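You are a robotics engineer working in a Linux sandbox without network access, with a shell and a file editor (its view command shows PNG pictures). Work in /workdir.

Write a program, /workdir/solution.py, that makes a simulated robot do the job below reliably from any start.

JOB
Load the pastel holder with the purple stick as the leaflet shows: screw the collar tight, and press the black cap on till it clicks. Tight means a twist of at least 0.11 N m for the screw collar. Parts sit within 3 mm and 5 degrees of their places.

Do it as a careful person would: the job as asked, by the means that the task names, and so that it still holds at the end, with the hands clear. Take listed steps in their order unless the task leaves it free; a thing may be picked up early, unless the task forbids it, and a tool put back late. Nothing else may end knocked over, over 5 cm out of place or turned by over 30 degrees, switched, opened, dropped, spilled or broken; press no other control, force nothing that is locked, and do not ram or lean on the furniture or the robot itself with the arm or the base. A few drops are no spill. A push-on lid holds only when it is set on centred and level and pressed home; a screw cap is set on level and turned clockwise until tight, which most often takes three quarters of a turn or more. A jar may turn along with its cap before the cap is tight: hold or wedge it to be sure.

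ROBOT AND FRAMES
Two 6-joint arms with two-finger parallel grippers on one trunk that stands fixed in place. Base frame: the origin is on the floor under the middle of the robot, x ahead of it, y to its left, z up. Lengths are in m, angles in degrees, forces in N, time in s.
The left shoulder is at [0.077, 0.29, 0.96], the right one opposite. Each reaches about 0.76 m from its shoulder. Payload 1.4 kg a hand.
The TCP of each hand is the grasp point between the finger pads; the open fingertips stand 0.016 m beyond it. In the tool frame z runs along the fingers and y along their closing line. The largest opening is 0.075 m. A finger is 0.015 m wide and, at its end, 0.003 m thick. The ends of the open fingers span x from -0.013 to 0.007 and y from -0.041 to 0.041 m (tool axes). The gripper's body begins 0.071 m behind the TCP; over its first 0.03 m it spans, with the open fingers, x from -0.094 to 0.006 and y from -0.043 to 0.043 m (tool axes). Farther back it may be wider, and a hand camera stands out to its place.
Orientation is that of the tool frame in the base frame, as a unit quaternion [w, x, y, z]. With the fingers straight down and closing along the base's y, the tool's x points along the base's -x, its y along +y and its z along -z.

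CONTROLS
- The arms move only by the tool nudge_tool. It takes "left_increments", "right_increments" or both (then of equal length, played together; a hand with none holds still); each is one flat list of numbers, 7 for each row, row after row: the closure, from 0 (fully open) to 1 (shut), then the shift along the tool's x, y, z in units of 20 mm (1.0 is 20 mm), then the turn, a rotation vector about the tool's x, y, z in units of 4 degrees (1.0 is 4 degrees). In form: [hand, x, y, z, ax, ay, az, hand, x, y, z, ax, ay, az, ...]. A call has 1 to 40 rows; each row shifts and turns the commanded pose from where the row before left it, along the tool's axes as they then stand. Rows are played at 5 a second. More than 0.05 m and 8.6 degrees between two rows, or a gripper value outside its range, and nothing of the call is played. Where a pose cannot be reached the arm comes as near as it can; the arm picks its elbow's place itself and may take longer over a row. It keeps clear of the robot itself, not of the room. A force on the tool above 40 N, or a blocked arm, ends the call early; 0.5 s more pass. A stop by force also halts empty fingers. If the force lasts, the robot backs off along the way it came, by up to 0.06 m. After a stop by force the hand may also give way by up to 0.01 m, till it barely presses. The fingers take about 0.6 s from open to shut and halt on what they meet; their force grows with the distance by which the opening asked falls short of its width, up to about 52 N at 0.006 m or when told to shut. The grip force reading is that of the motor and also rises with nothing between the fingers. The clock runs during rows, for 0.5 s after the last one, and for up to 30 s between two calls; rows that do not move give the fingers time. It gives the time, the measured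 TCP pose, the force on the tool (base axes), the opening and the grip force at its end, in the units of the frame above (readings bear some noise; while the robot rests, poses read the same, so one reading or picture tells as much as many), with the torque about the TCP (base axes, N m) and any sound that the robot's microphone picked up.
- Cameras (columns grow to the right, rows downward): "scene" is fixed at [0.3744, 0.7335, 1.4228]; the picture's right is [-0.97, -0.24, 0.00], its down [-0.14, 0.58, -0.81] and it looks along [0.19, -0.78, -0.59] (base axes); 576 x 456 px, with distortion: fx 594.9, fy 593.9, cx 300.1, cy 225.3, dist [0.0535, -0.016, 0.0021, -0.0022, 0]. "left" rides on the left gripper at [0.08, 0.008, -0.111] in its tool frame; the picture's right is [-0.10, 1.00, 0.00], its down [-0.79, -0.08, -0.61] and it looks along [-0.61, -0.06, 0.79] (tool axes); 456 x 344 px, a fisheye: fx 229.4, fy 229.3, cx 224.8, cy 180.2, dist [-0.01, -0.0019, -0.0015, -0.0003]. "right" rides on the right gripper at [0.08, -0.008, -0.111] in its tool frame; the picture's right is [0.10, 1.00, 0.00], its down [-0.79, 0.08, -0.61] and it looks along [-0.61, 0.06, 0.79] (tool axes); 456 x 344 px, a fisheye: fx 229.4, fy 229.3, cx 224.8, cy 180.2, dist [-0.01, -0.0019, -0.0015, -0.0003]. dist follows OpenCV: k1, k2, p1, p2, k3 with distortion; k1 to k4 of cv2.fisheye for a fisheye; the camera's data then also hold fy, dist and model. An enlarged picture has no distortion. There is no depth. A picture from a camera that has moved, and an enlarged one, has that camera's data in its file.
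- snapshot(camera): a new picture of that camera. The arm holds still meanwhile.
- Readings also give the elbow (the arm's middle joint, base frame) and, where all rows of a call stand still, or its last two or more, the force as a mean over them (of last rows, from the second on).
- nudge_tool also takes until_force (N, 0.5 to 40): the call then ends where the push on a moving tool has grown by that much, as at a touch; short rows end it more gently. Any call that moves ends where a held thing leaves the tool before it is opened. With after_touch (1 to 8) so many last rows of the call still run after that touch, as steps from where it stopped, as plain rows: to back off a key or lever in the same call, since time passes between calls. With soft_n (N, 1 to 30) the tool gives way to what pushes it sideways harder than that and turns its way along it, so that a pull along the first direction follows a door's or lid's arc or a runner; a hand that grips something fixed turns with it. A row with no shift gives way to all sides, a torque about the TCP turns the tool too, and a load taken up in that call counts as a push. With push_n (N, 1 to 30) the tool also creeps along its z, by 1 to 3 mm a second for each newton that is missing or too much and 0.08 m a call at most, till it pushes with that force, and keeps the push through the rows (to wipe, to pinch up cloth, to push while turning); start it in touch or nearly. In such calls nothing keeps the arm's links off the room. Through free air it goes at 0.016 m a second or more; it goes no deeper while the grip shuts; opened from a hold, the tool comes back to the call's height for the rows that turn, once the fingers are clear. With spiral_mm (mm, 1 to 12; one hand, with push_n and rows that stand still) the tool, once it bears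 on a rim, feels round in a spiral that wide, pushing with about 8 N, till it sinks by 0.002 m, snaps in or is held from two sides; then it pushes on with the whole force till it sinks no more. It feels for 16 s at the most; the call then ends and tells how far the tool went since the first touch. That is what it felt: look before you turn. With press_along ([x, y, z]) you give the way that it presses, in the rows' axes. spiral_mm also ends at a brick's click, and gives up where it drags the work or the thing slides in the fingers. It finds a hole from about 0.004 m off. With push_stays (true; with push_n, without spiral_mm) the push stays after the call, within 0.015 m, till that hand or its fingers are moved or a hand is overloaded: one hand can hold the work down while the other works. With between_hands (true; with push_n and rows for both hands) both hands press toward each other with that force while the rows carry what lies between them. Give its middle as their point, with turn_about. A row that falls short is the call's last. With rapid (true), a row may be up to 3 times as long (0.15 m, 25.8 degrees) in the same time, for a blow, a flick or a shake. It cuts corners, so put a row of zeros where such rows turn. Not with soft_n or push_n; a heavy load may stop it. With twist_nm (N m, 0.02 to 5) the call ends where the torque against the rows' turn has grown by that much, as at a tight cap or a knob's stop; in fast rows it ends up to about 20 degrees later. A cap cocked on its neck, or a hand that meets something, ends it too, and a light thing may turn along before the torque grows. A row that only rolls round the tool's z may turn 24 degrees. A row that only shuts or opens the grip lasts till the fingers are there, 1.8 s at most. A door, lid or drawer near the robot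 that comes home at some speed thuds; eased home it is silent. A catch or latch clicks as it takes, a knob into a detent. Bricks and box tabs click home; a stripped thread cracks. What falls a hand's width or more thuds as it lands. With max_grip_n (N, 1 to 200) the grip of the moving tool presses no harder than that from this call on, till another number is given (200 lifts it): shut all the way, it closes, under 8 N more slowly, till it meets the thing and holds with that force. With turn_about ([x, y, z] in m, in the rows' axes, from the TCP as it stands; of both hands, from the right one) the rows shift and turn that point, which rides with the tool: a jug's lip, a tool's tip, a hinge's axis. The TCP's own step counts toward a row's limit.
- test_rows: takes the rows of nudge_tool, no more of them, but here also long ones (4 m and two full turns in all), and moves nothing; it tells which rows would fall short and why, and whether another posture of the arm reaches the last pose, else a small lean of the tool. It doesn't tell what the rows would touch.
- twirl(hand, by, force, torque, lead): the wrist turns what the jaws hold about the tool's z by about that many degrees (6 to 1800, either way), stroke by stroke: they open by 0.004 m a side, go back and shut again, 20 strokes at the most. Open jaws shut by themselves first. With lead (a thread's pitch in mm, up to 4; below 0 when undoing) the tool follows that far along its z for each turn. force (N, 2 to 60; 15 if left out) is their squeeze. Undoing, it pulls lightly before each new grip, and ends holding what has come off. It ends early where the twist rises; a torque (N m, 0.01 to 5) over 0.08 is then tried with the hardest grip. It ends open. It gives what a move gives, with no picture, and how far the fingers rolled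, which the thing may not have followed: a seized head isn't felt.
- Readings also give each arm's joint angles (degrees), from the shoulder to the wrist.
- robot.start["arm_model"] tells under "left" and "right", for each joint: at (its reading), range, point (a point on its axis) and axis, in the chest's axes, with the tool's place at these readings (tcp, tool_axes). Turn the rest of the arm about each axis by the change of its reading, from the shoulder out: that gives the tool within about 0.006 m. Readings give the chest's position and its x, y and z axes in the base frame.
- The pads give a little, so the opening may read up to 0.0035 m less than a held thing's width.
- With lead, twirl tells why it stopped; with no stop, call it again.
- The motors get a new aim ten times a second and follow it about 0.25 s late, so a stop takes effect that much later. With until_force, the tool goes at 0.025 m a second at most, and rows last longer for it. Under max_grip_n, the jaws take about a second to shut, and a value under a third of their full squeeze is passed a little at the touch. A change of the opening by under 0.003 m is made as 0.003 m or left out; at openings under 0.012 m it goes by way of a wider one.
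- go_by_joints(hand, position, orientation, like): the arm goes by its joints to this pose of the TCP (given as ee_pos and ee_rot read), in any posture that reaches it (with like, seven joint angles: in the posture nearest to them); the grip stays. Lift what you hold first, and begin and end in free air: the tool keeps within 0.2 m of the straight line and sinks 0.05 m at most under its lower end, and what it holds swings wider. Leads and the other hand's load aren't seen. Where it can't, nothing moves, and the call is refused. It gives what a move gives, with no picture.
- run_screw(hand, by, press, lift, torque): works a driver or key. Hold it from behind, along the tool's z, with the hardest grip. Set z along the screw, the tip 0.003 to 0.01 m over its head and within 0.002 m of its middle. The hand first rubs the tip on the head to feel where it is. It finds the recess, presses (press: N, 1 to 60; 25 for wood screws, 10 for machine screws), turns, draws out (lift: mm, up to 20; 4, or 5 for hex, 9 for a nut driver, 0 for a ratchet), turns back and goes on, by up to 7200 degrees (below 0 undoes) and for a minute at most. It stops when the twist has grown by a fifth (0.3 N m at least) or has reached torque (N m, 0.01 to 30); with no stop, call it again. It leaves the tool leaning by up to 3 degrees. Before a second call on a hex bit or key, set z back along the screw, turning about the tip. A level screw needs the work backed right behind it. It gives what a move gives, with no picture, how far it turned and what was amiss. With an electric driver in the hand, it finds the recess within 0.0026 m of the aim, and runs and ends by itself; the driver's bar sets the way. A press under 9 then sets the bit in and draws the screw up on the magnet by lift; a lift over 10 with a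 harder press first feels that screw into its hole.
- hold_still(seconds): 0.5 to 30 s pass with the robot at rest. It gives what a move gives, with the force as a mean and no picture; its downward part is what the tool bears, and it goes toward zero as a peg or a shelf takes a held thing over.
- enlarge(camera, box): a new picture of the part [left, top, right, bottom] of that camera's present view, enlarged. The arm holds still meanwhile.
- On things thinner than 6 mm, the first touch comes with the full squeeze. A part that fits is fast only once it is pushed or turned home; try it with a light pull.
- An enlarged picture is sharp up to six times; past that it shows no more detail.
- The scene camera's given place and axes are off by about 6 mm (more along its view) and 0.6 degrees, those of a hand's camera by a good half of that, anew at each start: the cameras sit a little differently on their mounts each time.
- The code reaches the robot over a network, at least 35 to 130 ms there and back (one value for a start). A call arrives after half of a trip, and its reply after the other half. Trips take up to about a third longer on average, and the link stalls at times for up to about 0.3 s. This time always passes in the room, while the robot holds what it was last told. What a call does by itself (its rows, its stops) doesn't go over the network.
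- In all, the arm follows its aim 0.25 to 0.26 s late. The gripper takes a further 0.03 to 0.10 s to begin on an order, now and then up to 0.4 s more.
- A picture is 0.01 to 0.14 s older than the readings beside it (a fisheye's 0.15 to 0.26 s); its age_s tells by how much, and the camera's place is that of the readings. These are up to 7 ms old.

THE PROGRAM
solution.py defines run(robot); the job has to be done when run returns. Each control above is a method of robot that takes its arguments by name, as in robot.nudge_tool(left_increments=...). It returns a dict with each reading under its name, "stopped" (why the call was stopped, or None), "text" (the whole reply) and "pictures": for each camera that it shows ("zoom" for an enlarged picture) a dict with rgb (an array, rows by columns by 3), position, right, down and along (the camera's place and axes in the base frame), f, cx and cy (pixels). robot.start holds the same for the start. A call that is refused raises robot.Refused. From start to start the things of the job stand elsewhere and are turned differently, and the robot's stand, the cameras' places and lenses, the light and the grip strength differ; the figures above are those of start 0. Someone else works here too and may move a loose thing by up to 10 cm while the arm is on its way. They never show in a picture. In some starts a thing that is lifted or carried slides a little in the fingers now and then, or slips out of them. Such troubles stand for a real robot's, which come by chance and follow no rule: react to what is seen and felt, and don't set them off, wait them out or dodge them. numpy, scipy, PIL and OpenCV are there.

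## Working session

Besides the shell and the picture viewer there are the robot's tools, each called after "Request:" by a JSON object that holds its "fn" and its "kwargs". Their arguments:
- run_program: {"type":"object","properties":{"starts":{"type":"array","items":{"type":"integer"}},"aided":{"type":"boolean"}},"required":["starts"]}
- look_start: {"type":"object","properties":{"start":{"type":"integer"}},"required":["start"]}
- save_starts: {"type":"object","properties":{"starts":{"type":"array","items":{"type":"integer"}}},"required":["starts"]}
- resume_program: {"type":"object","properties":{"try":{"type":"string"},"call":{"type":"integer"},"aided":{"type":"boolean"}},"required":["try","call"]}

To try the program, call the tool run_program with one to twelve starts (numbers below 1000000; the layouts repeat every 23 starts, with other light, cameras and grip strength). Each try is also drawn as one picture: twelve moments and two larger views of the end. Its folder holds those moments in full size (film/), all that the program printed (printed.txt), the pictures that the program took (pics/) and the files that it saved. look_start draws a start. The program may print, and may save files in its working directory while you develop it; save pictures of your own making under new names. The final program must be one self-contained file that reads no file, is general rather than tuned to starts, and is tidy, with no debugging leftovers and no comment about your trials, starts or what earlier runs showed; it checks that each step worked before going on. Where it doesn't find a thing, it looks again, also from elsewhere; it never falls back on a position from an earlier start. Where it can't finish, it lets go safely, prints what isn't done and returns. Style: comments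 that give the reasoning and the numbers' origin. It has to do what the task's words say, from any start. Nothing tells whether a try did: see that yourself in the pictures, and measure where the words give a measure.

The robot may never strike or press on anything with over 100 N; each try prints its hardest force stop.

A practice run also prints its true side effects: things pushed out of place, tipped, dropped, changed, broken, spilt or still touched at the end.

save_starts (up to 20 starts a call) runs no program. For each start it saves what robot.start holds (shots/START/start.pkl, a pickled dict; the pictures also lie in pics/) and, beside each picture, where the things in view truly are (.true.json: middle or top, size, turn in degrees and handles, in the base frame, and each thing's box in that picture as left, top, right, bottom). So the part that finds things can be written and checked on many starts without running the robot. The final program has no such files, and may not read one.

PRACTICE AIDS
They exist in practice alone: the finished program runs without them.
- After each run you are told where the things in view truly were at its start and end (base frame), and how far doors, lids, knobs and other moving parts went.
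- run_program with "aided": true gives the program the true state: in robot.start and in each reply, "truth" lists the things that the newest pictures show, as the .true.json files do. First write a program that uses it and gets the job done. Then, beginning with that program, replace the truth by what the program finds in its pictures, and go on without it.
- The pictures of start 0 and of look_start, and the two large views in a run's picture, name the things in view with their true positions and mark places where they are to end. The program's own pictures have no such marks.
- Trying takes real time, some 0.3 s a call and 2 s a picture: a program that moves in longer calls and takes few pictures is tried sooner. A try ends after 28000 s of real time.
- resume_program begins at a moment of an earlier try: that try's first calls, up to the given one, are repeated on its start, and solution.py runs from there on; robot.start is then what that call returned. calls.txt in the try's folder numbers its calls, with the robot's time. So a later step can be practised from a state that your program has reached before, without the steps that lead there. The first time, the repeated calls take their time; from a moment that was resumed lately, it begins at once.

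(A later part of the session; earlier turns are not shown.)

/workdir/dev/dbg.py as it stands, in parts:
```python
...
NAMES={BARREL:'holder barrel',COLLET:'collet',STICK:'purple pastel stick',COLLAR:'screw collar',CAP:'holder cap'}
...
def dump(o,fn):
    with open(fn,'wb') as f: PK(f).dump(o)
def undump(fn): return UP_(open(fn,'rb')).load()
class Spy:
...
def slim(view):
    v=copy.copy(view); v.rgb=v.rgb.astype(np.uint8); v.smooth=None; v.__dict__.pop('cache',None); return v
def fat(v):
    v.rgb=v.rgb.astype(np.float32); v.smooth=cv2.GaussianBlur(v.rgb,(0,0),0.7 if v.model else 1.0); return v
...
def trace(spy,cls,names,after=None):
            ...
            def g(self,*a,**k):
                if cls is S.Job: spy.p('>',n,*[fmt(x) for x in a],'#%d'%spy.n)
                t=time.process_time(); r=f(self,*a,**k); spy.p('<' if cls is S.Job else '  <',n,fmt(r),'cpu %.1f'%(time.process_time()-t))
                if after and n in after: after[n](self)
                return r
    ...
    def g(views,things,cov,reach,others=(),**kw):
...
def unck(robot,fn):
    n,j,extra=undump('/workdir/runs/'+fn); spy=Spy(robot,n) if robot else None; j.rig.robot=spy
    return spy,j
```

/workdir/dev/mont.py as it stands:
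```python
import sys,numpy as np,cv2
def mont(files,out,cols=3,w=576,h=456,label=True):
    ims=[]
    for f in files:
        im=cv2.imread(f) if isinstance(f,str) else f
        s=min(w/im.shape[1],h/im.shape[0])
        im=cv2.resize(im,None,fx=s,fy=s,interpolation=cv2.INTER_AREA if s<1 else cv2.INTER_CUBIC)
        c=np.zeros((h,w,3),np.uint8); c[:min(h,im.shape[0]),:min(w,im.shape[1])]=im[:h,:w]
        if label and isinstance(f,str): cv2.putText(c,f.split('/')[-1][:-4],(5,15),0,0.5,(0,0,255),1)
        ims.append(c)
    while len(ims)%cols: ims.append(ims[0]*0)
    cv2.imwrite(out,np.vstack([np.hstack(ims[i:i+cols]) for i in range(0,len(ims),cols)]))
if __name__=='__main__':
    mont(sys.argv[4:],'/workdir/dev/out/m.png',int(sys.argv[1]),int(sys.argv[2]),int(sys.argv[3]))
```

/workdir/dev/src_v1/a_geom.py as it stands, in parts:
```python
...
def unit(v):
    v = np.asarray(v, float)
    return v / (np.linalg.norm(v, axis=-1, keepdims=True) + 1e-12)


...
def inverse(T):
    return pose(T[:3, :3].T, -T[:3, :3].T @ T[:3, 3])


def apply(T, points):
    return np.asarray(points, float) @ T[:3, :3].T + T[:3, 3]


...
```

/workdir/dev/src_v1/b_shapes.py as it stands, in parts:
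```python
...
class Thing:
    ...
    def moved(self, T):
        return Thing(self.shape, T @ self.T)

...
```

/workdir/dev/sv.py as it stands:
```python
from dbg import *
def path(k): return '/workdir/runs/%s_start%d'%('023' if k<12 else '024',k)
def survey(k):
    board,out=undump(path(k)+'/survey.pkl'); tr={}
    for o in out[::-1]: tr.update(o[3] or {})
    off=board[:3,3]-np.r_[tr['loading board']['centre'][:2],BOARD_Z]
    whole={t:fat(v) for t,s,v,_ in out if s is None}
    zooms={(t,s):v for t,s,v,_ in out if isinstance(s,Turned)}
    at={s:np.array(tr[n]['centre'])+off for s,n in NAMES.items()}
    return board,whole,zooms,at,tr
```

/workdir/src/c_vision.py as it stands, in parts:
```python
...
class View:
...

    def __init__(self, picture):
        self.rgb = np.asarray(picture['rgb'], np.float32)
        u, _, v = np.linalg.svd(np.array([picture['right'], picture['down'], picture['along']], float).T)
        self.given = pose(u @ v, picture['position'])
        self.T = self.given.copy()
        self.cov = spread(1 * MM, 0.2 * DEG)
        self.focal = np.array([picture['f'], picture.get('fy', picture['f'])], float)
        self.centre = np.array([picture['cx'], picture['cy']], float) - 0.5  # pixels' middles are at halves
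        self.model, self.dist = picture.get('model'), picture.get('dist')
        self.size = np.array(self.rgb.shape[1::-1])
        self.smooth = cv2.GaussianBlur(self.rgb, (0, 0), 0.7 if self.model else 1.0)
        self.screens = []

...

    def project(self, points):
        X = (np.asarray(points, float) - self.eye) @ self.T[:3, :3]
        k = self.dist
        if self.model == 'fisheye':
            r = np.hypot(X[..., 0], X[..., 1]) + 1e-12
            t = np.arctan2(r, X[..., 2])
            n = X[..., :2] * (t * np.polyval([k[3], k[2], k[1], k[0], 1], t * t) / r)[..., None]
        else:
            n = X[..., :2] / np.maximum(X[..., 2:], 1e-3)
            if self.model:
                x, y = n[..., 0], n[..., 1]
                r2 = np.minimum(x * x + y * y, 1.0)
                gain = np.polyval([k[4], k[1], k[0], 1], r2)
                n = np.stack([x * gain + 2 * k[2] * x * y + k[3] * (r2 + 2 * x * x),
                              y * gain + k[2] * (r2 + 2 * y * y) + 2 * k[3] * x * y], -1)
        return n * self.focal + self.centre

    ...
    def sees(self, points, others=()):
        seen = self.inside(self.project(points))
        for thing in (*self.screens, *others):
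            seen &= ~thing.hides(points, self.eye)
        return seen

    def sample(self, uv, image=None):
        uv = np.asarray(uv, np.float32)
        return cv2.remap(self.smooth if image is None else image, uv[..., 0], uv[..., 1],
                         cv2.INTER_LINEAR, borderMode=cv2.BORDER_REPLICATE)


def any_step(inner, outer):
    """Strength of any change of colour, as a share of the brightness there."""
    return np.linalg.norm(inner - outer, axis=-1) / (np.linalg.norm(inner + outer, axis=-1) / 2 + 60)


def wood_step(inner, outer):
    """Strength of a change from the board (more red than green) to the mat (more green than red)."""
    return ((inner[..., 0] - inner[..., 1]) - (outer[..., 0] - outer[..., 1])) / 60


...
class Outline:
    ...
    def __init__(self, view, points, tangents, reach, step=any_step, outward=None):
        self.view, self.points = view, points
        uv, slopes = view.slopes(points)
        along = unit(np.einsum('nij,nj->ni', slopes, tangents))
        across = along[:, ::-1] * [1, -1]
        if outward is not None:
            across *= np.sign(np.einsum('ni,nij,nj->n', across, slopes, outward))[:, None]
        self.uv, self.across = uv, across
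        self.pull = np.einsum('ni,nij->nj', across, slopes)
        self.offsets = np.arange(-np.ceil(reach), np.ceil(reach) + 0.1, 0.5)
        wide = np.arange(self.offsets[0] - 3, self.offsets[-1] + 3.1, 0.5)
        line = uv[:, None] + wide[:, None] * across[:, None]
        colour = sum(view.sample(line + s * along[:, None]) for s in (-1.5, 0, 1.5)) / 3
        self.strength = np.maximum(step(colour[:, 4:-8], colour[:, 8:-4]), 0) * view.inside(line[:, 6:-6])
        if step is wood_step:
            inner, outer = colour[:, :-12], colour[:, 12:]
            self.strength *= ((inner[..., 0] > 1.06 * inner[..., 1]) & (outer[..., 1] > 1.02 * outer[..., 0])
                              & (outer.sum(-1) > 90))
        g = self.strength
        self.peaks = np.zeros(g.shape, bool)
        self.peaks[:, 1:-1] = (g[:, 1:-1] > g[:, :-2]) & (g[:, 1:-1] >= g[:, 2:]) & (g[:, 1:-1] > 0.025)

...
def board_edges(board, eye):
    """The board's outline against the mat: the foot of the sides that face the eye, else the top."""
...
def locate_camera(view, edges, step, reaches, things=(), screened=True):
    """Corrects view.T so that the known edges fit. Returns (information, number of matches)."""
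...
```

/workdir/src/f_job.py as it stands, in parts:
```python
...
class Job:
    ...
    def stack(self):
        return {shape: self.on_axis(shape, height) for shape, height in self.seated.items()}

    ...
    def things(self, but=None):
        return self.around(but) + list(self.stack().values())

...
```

View /workdir/dev/out/m.png

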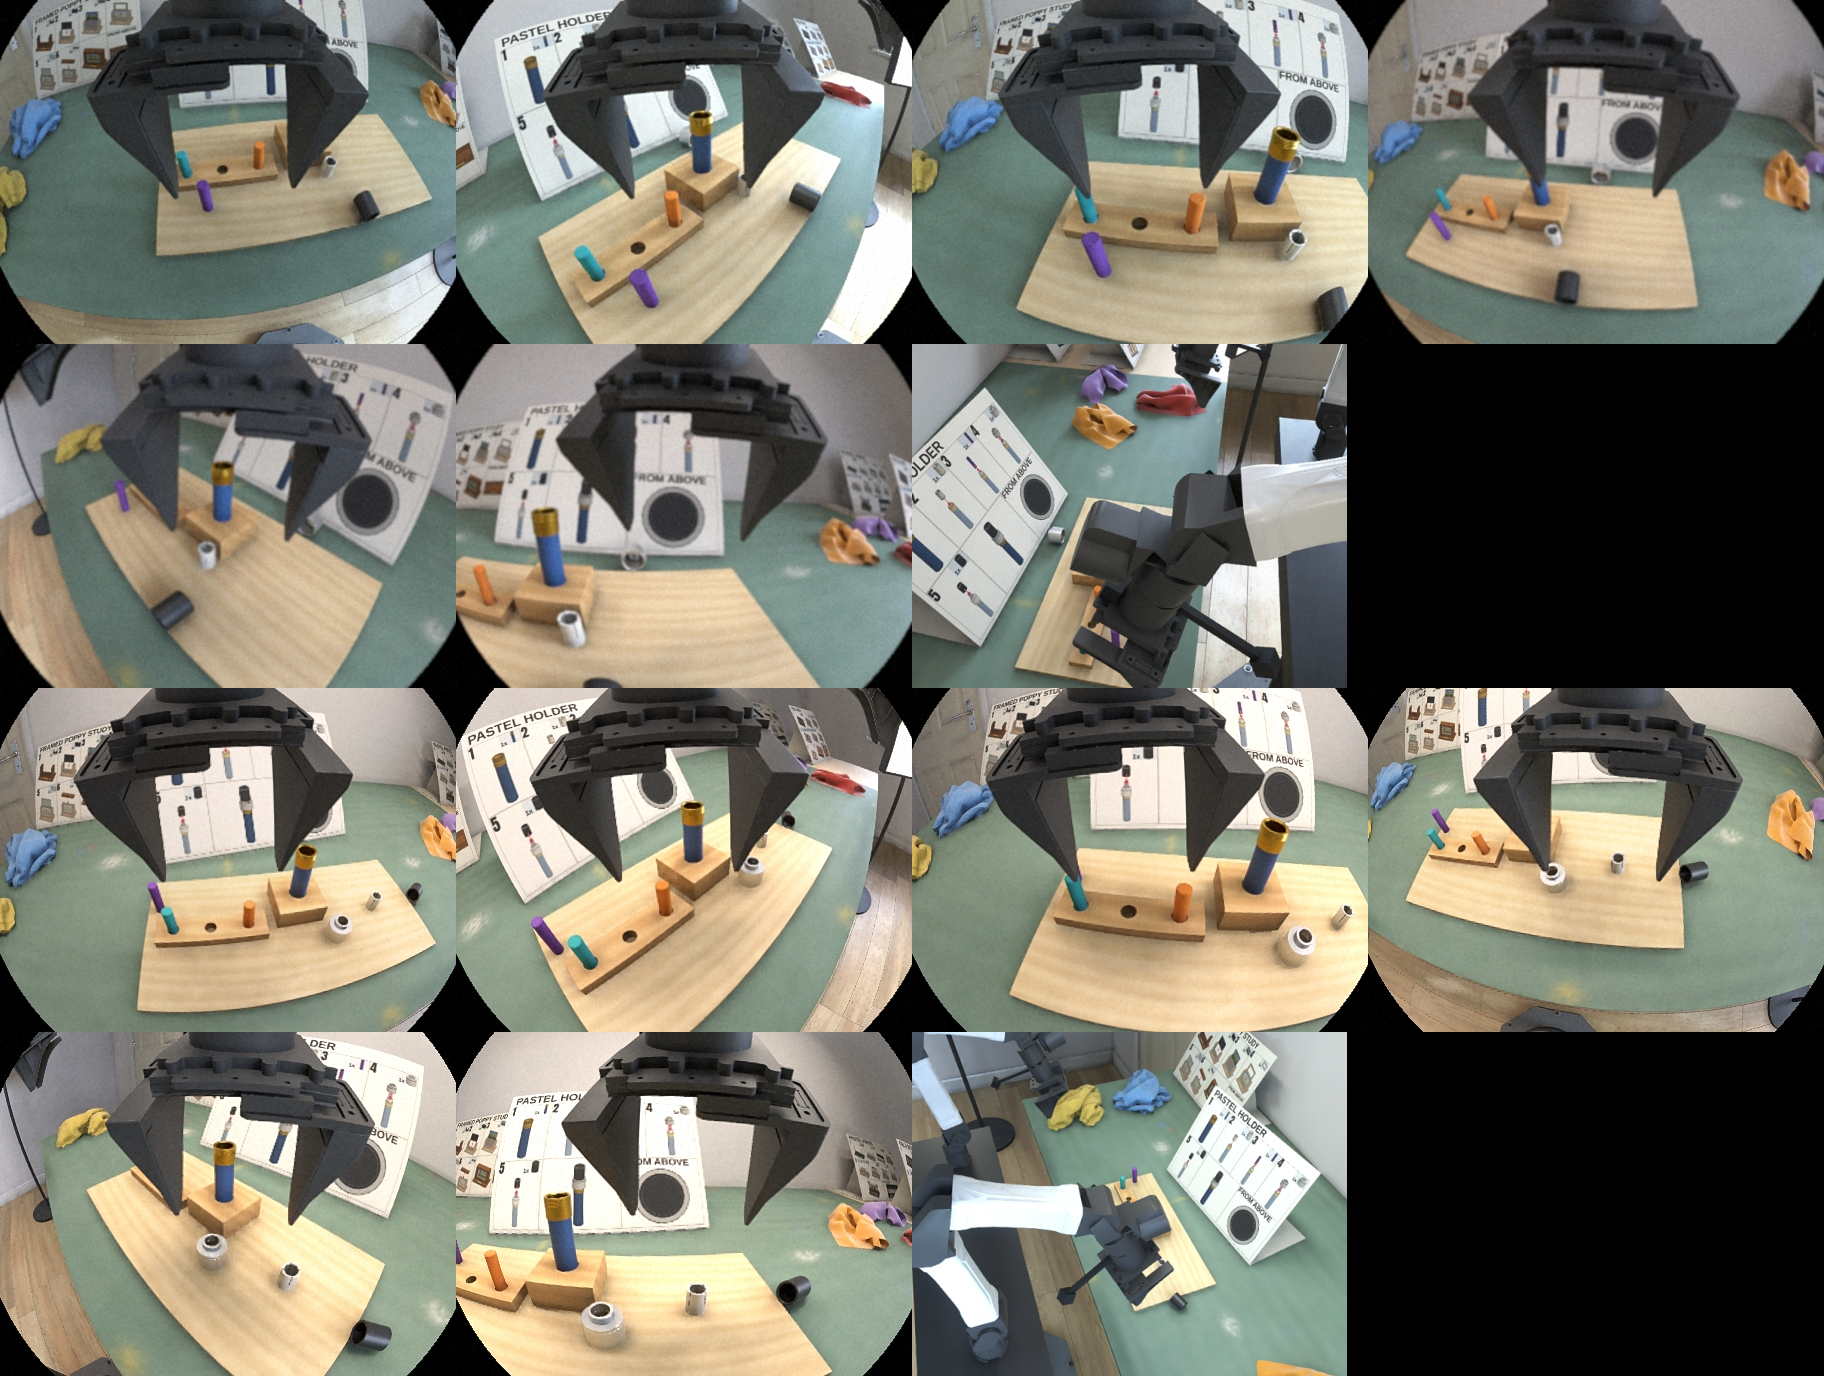

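```bash
cd /workdir; cat > dev/t23.py <<'E'
from sv import *
from mont import mont
ims=[]; 
def lg(c): return np.log((c[...,[0,2]]+8)/(c[...,[1]]+8))
for k in range(23):
    b,w,z,at,tr=survey(k); s='%2d '%k
    for t in ('l0','r0','s'):
        v=w[t]; G=np.stack(np.meshgrid(np.arange(-.16,.16,.005),np.arange(-.3,.3,.005),[0],indexing='ij'),-1).reshape(-1,3)
        out=(np.abs(G[:,:2])-BOARD_HALF).max(1); P=apply(b,G); seen=v.sees(P); c=v.sample(v.project(P)[:,None])[:,0]
        wood=np.median(c[seen&(out<-.02)],0); mat=np.median(c[seen&(out>.015)&(out<.04)],0)
        s+=' | %s mat %3.0f %s wood %3.0f d %s'%(t,mat[1],'%4.0f %4.0f'%tuple(lg(mat)*100),wood[1],'%3.0f %4.0f'%tuple((lg(wood)-lg(mat))*100))
    print(s)
    if k in(14,15,20,22,17,8): ims+=[w[t].rgb[::-1,::-1,::-1].astype(np.uint8) for t in('r0',)]+[w['s'].rgb[...,::-1].astype(np.uint8)]
mont(ims,'out/m.png',4,456,344)
E
cd dev; python t23.py
```

```text
 0  | l0 mat 135  -13  -14 wood 174 d  28  -13 | r0 mat 133  -14  -10 wood 198 d  30  -16 | s mat 132  -14  -11 wood 168 d  27  -13
 1  | l0 mat 132  -15   -8 wood 175 d  30  -15 | r0 mat 103  -17  -11 wood 157 d  31  -15 | s mat 117  -15  -12 wood 163 d  29  -14
 2  | l0 mat 126  -17  -11 wood 158 d  31  -12 | r0 mat 116  -21   -7 wood 162 d  31  -14 | s mat 122  -20   -7 wood 156 d  32  -15
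 3  | l0 mat 110  -16  -12 wood 139 d  32  -19 | r0 mat 106  -22  -11 wood 149 d  29  -16 | s mat 111  -19  -13 wood 149 d  31  -19
 4  | l0 mat 123  -23   -6 wood 157 d  31  -13 | r0 mat 120  -17   -7 wood 170 d  31  -13 | s mat 136  -20   -7 wood  89 d  25   -3
 5  | l0 mat 153  -16  -10 wood 194 d  30  -12 | r0 mat 138  -16   -9 wood 184 d  31  -13 | s mat 112  -18   -8 wood 145 d  33  -16
 6  | l0 mat 135  -17  -12 wood 176 d  31  -13 | r0 mat 151  -17  -13 wood 193 d  33  -12 | s mat 125  -12  -15 wood 166 d  31  -13
 7  | l0 mat 123  -19   -7 wood 174 d  30  -12 | r0 mat 145  -21   -5 wood 191 d  31  -12 | s mat 140  -20   -5 wood 196 d  29  -10
 8  | l0 mat 138  -20   -5 wood 178 d  31  -13 | r0 mat 130  -20   -7 wood 173 d  31  -13 | s mat 137  -23   -6 wood 170 d  34  -13
 9  | l0 mat 133  -19   -8 wood 183 d  30  -14 | r0 mat 109  -12  -13 wood 145 d  31  -12 | s mat 109  -18   -8 wood 130 d  36  -13
10  | l0 mat 107  -17  -17 wood 139 d  30  -14 | r0 mat 104  -18  -13 wood 141 d  31  -14 | s mat 106  -11  -20 wood 158 d  28  -12
11  | l0 mat 115  -12  -10 wood 158 d  29  -15 | r0 mat 130  -16  -11 wood 177 d  30  -12 | s mat 111  -15  -11 wood 159 d  29  -11
12  | l0 mat 124  -10  -15 wood 159 d  30  -13 | r0 mat 120  -14  -11 wood 165 d  31  -15 | s mat 108  -14  -13 wood 154 d  29  -14
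13  | l0 mat 123  -17  -15 wood 166 d  30  -13 | r0 mat 113  -16  -18 wood 165 d  30  -14 | s mat 115  -14  -19 wood 165 d  29  -14
14  | l0 mat 124  -17   -8 wood 171 d  29  -14 | r0 mat 109  -27   -7 wood 157 d  30  -13 | s mat 125  -17  -11 wood 177 d  30  -13
15  | l0 mat 134  -15   -9 wood 208 d  26  -15 | r0 mat 159  -17   -9 wood 251 d  18  -16 | s mat 112  -11   -7 wood 186 d  28  -16
16  | l0 mat 117  -20  -13 wood 157 d  30  -12 | r0 mat 105  -14  -15 wood 150 d  31  -14 | s mat 115  -19   -9 wood 150 d  28  -13
17  | l0 mat 131  -17  -12 wood 176 d  30  -12 | r0 mat 141  -11  -15 wood 195 d  30  -13 | s mat 111  -12  -17 wood  99 d  10   13
18  | l0 mat 115  -17   -6 wood 133 d  28  -12 | r0 mat 130  -16  -11 wood 145 d  28   -9 | s mat 123  -13  -14 wood  83 d  28    0
19  | l0 mat 160  -10  -12 wood 203 d  25  -13 | r0 mat 155  -11  -14 wood 210 d  25  -12 | s mat 172  -19  -10 wood 200 d  29  -17
20  | l0 mat 134   -8  -17 wood 160 d  24  -17 | r0 mat 120   -2  -15 wood 166 d  20  -21 | s mat 110  -13  -21 wood 127 d  28  -11
21  | l0 mat 116  -17  -10 wood 159 d  29  -13 | r0 mat 125  -21   -7 wood 172 d  30  -14 | s mat 112  -19   -9 wood 146 d  31  -15
22  | l0 mat 121  -21  -13 wood 158 d  30  -13 | r0 mat 113  -21  -12 wood 155 d  31  -14 | s mat 120  -22  -12 wood  66 d  17   10
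```

View /workdir/dev/out/m.png

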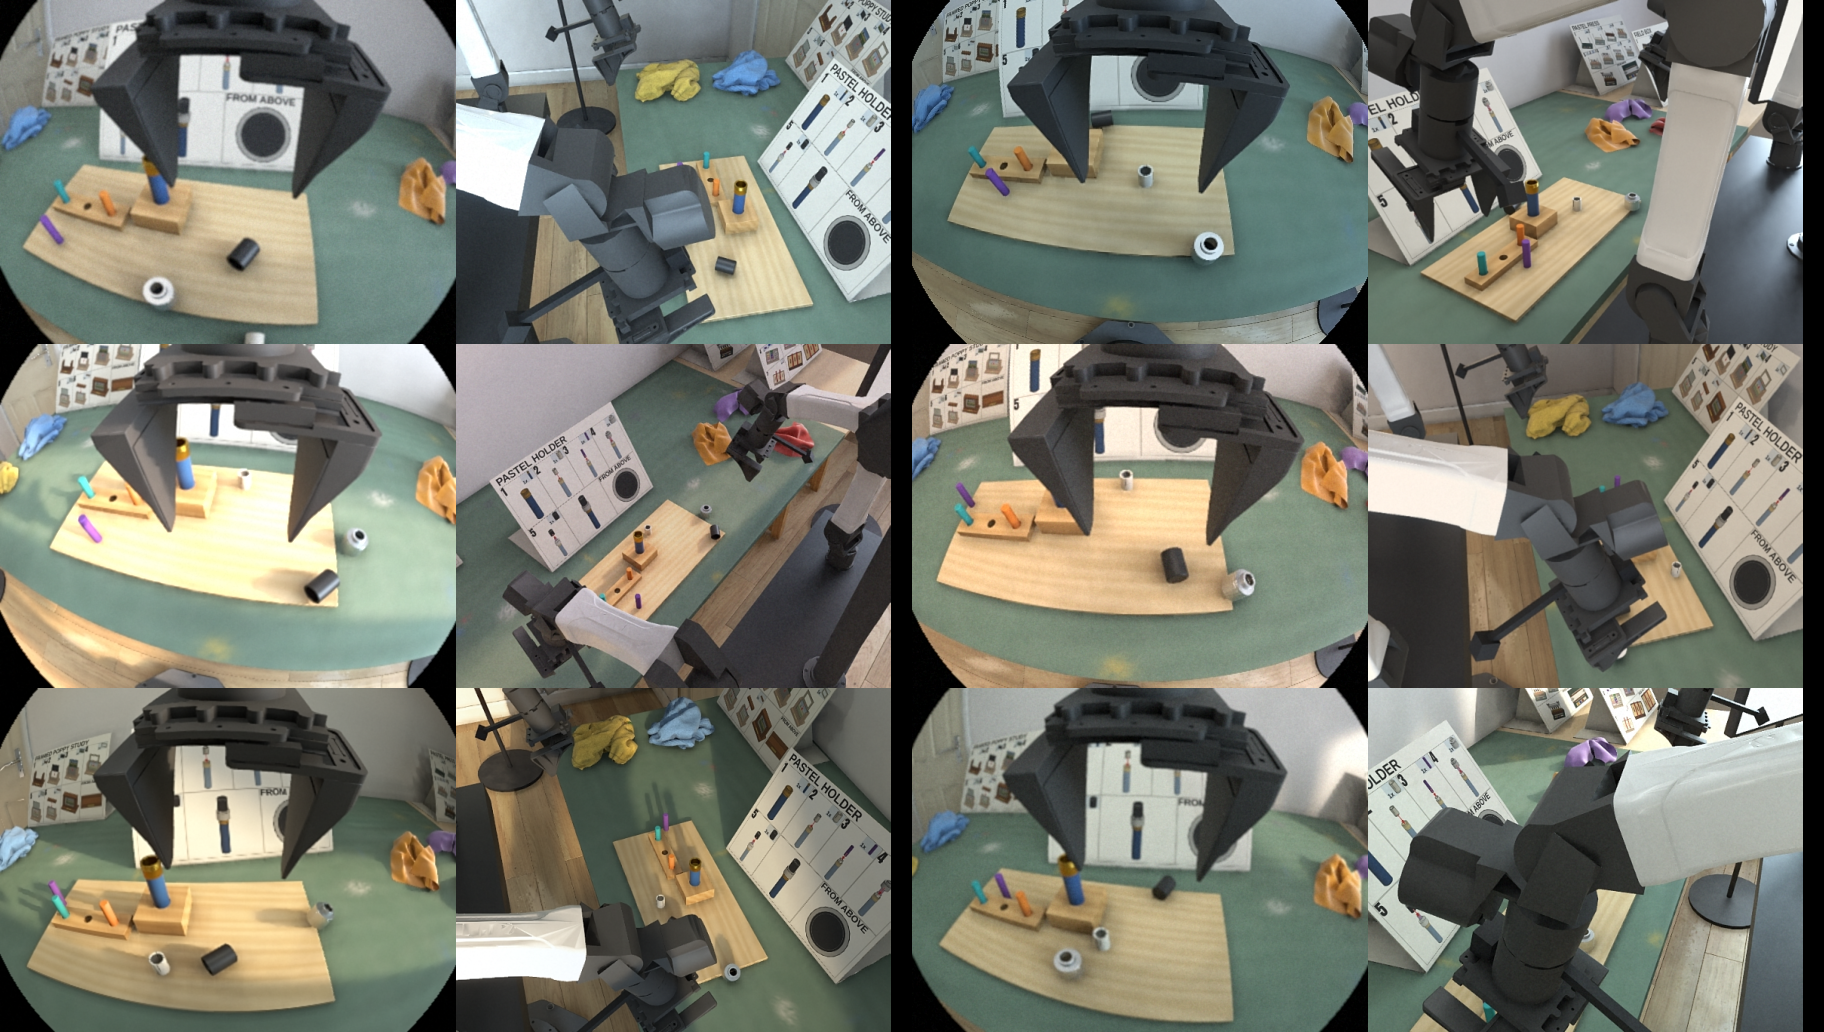

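```bash
cd /workdir; python - <<'E'
import re
p='src/c_vision.py'; s=open(p).read()
s=s.replace('''    def __init__(self, picture):
        self.rgb = np.asarray(picture['rgb'], np.float32)
''','''    def __init__(self, picture):
        self.rgb = np.array(picture['rgb'], np.float32)
''')
s=s.replace('''def any_step(inner, outer):''','''def chroma(rgb):
    """The logarithms of red and of blue over green; they stay the same in a shadow."""
    return np.log((rgb[..., ::2] + 8) / (rgb[..., 1:2] + 8))


# In a picture without a colour cast. Grey lies at 0.35 on the way from mat to wood, and 0.16 beside it.
MAT = np.array([-0.17, -0.10])
MAT_TO_WOOD = np.array([0.30, -0.13])


def woodiness(rgb):
    """0 for the mat's colour, 1 for the wood's."""
    return (chroma(rgb) - MAT) @ MAT_TO_WOOD / (MAT_TO_WOOD @ MAT_TO_WOOD)


def blueness(rgb):
    """0 for mat, wood and their blends; more for grey, and far more for purple."""
    return (chroma(rgb) - MAT) @ unit(MAT_TO_WOOD[::-1] * [-1, 1])


def grid(xs, ys, z):
    return np.stack(np.meshgrid(xs, ys, [z], indexing='ij'), -1)[:, :, 0]


def white_balance(view):
    """Gains that give the mat, the greenest wide thing on the table, its usual colour; None if too little shows."""
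    points = grid(np.arange(0.25, 0.75, 0.01), np.arange(-0.4, 0.4, 0.01), TABLE_Z).reshape(-1, 3)
    colours = view.sample(view.project(points)[None])[0][view.sees(points)]
    hues = chroma(colours[colours[:, 1] > 70])
    if len(hues) < 300:
        return None
    red, blue = np.exp(MAT - np.median(hues[hues[:, 0] < np.quantile(hues[:, 0], 0.1) + 0.09], 0))
    return np.array([red, 1, blue], np.float32)


def any_step(inner, outer):''')
s=s.replace('''    """Strength of a change from the board (more red than green) to the mat (more green than red)."""''','''    """Strength of a change from the board (more red than green) to the mat (more green than red)."""''')
s=s.replace('''            self.strength *= ((inner[..., 0] > 1.06 * inner[..., 1]) & (outer[..., 1] > 1.02 * outer[..., 0])
                              & (outer.sum(-1) > 90))''','''            self.strength *= (woodiness(inner) > 0.5) & (woodiness(outer) < 0.33) & (outer.sum(-1) > 90)''')
s=s.replace('''    def project(self, points):''','''    def tint(self, gains):
        self.rgb, self.smooth = self.rgb * gains, self.smooth * gains

    def project(self, points):''')
open(p,'w').write(s)
E
cat > dev/t24.py <<'E'
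from sv import *
from mont import mont
ims=[]
for k in range(23):
    b,out=undump(path(k)+'/survey.pkl'); s='%2d '%k; _,j=unck(None,path(k)[14:]+'/ck_surveyed.pkl')
    th=j.things()[1:]
    for t,kind,v,_ in out:
        if kind!='raw': continue
        fat(v); g=white_balance(v)
        if g is None: s+=' | %s none'%t; continue
        v.tint(g); doubt = np.sqrt(np.trace(v.cov[3:, 3:]) + np.trace(v.cov[:3, :3]) / 0.3 ** 2) * v.focal[0]
        info,n=locate_camera(v,lambda eye: board_edges(b,eye),wood_step,np.geomspace(np.clip(2*doubt,4,40),3,4),[x for x in th if x.shape is not LEAFLET])
        s+=' | %s %3.0f %3.0f n%3d'%(t,*(np.log(g[::2])*100),n)
    print(s)
E
cd dev; python t24.py
```

```text
 0  | l0  -3   5 n134 | l1  -7   3 n 91 | l2  -1   4 n 74 | r0  -3   2 n118 | r1  -3   3 n108 | r2  -4   2 n 57 | s  -2   1 n142
 1  | l0  -2  -3 n121 | l1  -4  -3 n 99 | l2  -3   1 n 92 | r0  -0   0 n119 | r1  -1   2 n120 | r2  -1   1 n 70 | s  -1   1 n161
 2  | l0   0   1 n154 | l1  -1   1 n121 | l2   0   2 n 89 | r0   3  -3 n119 | r1   3  -3 n116 | r2   3  -4 n 64 | s   2  -2 n105
 3  | l0  -5   8 n115 | l1  -5   6 n110 | l2  -6  10 n 89 | r0   2   4 n144 | r1   1   6 n112 | r2   0   6 n 66 | s  -0   7 n 96
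 4  | l0   5  -6 n126 | l1   3  -7 n118 | l2   4  -3 n 91 | r0  -0  -4 n142 | r1  -1  -3 n113 | r2  -1  -5 n 65 | s   2  -5 n 84
 5  | l0  -2  -1 n135 | l1  -3  -2 n121 | l2  -2  -0 n114 | r0  -2  -1 n121 | r1  -2  -1 n114 | r2  -2  -2 n 65 | s   0  -2 n102
 6  | l0  -0   4 n150 | l1  -1   3 n116 | l2  -1   5 n115 | r0  -2   4 n146 | r1  -1   4 n124 | r2  -1   4 n 71 | s  -6   6 n120
 7  | l0   2  -3 n126 | l1  -0  -4 n113 | l2   2  -3 n 84 | r0   3  -5 n137 | r1   3  -5 n117 | r2   3  -6 n 69 | s   3  -5 n162
 8  | l0   3  -5 n149 | l1   2  -6 n112 | l2   3  -4 n 79 | r0   3  -4 n137 | r1   3  -3 n111 | r2   3  -4 n 68 | s   6  -3 n104
 9  | l0   2  -2 n110 | l1   1  -3 n115 | l2   2  -1 n104 | r0  -5   3 n142 | r1  -6   3 n113 | r2  -6   2 n 62 | s   1  -2 n 99
10  | l0  -0   5 n122 | l1  -2   4 n113 | l2  -1   8 n 89 | r0   1   2 n139 | r1   0   3 n110 | r2   1   2 n 64 | s  -6   6 n100
11  | l0  -4   2 n141 | l1  -5   2 n115 | l2  -5   2 n 84 | r0  -2   2 n123 | r1  -2   2 n107 | r2  -2   1 n 67 | s  -2   1 n157
12  | l0  -8   5 n107 | l1  -9   4 n112 | l2  -7   6 n 87 | r0  -3   2 n143 | r1  -3   2 n111 | r2  -5   2 n 67 | s  -3   4 n107
13  | l0  -0   4 n115 | l1  -0   2 n117 | l2  -1   6 n 87 | r0  -1   7 n115 | r1  -1   8 n109 | r2  -1   7 n 63 | s  -3   8 n161
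14  | l0   1  -2 n124 | l1   0  -2 n113 | l2   1  -0 n 92 | r0  10  -4 n121 | r1  10  -4 n116 | r2  10  -5 n 68 | s   0   1 n133
15  | l0  -3  -1 n137 | l1  -3  -2 n114 | l2  -2  -1 n107 | r0  -2   0 n 95 | r1  -1  -1 n113 | r2  -1  -1 n 62 | s  -6  -2 n101
16  | l0   2   3 n117 | l1   1   1 n113 | l2   2   3 n 90 | r0  -5   5 n138 | r1  -5   5 n113 | r2  -5   4 n 59 | s   2  -1 n121
17  | l0  -0   2 n140 | l1  -1   1 n110 | l2  -1   3 n 92 | r0  -6   5 n110 | r1  -7   5 n117 | r2  -6   4 n 66 | s  -5   6 n 45
18  | l0   1  -3 n145 | l1   2  -6 n122 | l2   1  -3 n 72 | r0  -1  -0 n144 | r1  -2   2 n119 | r2  -1   1 n 72 | s  -3   3 n 80
19  | l0  -7   3 n140 | l1  -7   3 n 91 | l2  -6   4 n 78 | r0  -6   4 n100 | r1  -6   4 n109 | r2  -7   4 n 31 | s   3  -0 n 91
20  | l0  -4   8 n140 | l1  -3   6 n112 | l2  -3  10 n111 | r0  -4  10 n141 | r1  -2   6 n 98 | r2  -5  12 n 63 | s  -3  10 n113
21  | l0  -0   0 n140 | l1  -1  -3 n115 | l2  -1   1 n 77 | r0   4  -3 n137 | r1   3  -3 n110 | r2   4  -5 n 65 | s   2  -4 n 94
22  | l0   3   3 n124 | l1   2   2 n115 | l2   3   4 n 82 | r0   3   2 n145 | r1   3   2 n117 | r2   3   2 n 65 | s   5   2 n 14
```

```bash
cd /workdir; cat > dev/sv.py <<'E'
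from dbg import *
def path(k): return '/workdir/runs/%s_start%d'%('023' if k<12 else '024',k)
def survey(k):
    fn='/tmp/sv%d.pkl'%k
    if not os.path.exists(fn):
        board,out=undump(path(k)+'/survey.pkl'); tr={}
        for o in out[::-1]: tr.update(o[3] or {})
        _,j=unck(None,path(k)[14:]+'/ck_surveyed.pkl'); th=[x for x in j.things()[1:] if x.shape is not LEAFLET]
        off=board[:3,3]-np.r_[tr['loading board']['centre'][:2],BOARD_Z]
        whole={}; gains={}; zooms={}; old={t:v.T for t,s,v,_ in out if s is None}
        for t,s,v,_ in out:
            if s=='raw':
                fat(v); gains[t]=white_balance(v); v.tint(gains[t])
                doubt = np.sqrt(np.trace(v.cov[3:, 3:]) + np.trace(v.cov[:3, :3]) / 0.3 ** 2) * v.focal[0]
                info,n=locate_camera(v,lambda eye: board_edges(board,eye),wood_step,np.geomspace(np.clip(2*doubt,4,40),3,4),th)
                v.cov=np.linalg.inv(np.linalg.inv(v.cov)+info); v.gains=gains[t]; v.tint(1/v.gains); v.rgb=np.round(v.rgb); whole[t]=slim(v)
            elif s is not None:
                w=whole[t]; D=w.T@inverse(w.given)@v.given@inverse(v.T); v.T=D@v.T; v.screens=[x.moved(D) if t!='s' else x for x in v.screens]; v.gains=gains[t]; zooms[t,s]=v
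        at={s:np.array(tr[n]['centre'])+off for s,n in NAMES.items()}
        dump((board,whole,zooms,at,tr),fn)
    board,whole,zooms,at,tr=undump(fn)
    for v in whole.values(): ready(v)
    return board,whole,zooms,at,tr
def ready(v):
    if v.smooth is None: fat(v); v.tint(v.gains)
    return v
def up(v): return np.clip(v.rgb[::-1,::-1,::-1] if v.camera!='scene' else v.rgb[...,::-1],0,255).astype(np.uint8)
E
cat > dev/t25.py <<'E'
from sv import *
from mont import mont
ims=[]
for k in (20,15,22,3):
    b,w,z,at,tr=survey(k)
    for t in ('r0','l1'):
        v=w[t]; B=blueness(v.smooth)
        ims+=[up(v),cv2.applyColorMap(np.clip((B[::-1,::-1]+.1)/.4*255,0,255).astype(np.uint8),cv2.COLORMAP_JET)]
mont(ims,'out/m.png',4,456,344)
E
cd dev; python t25.py
```

```text
(no output)
```

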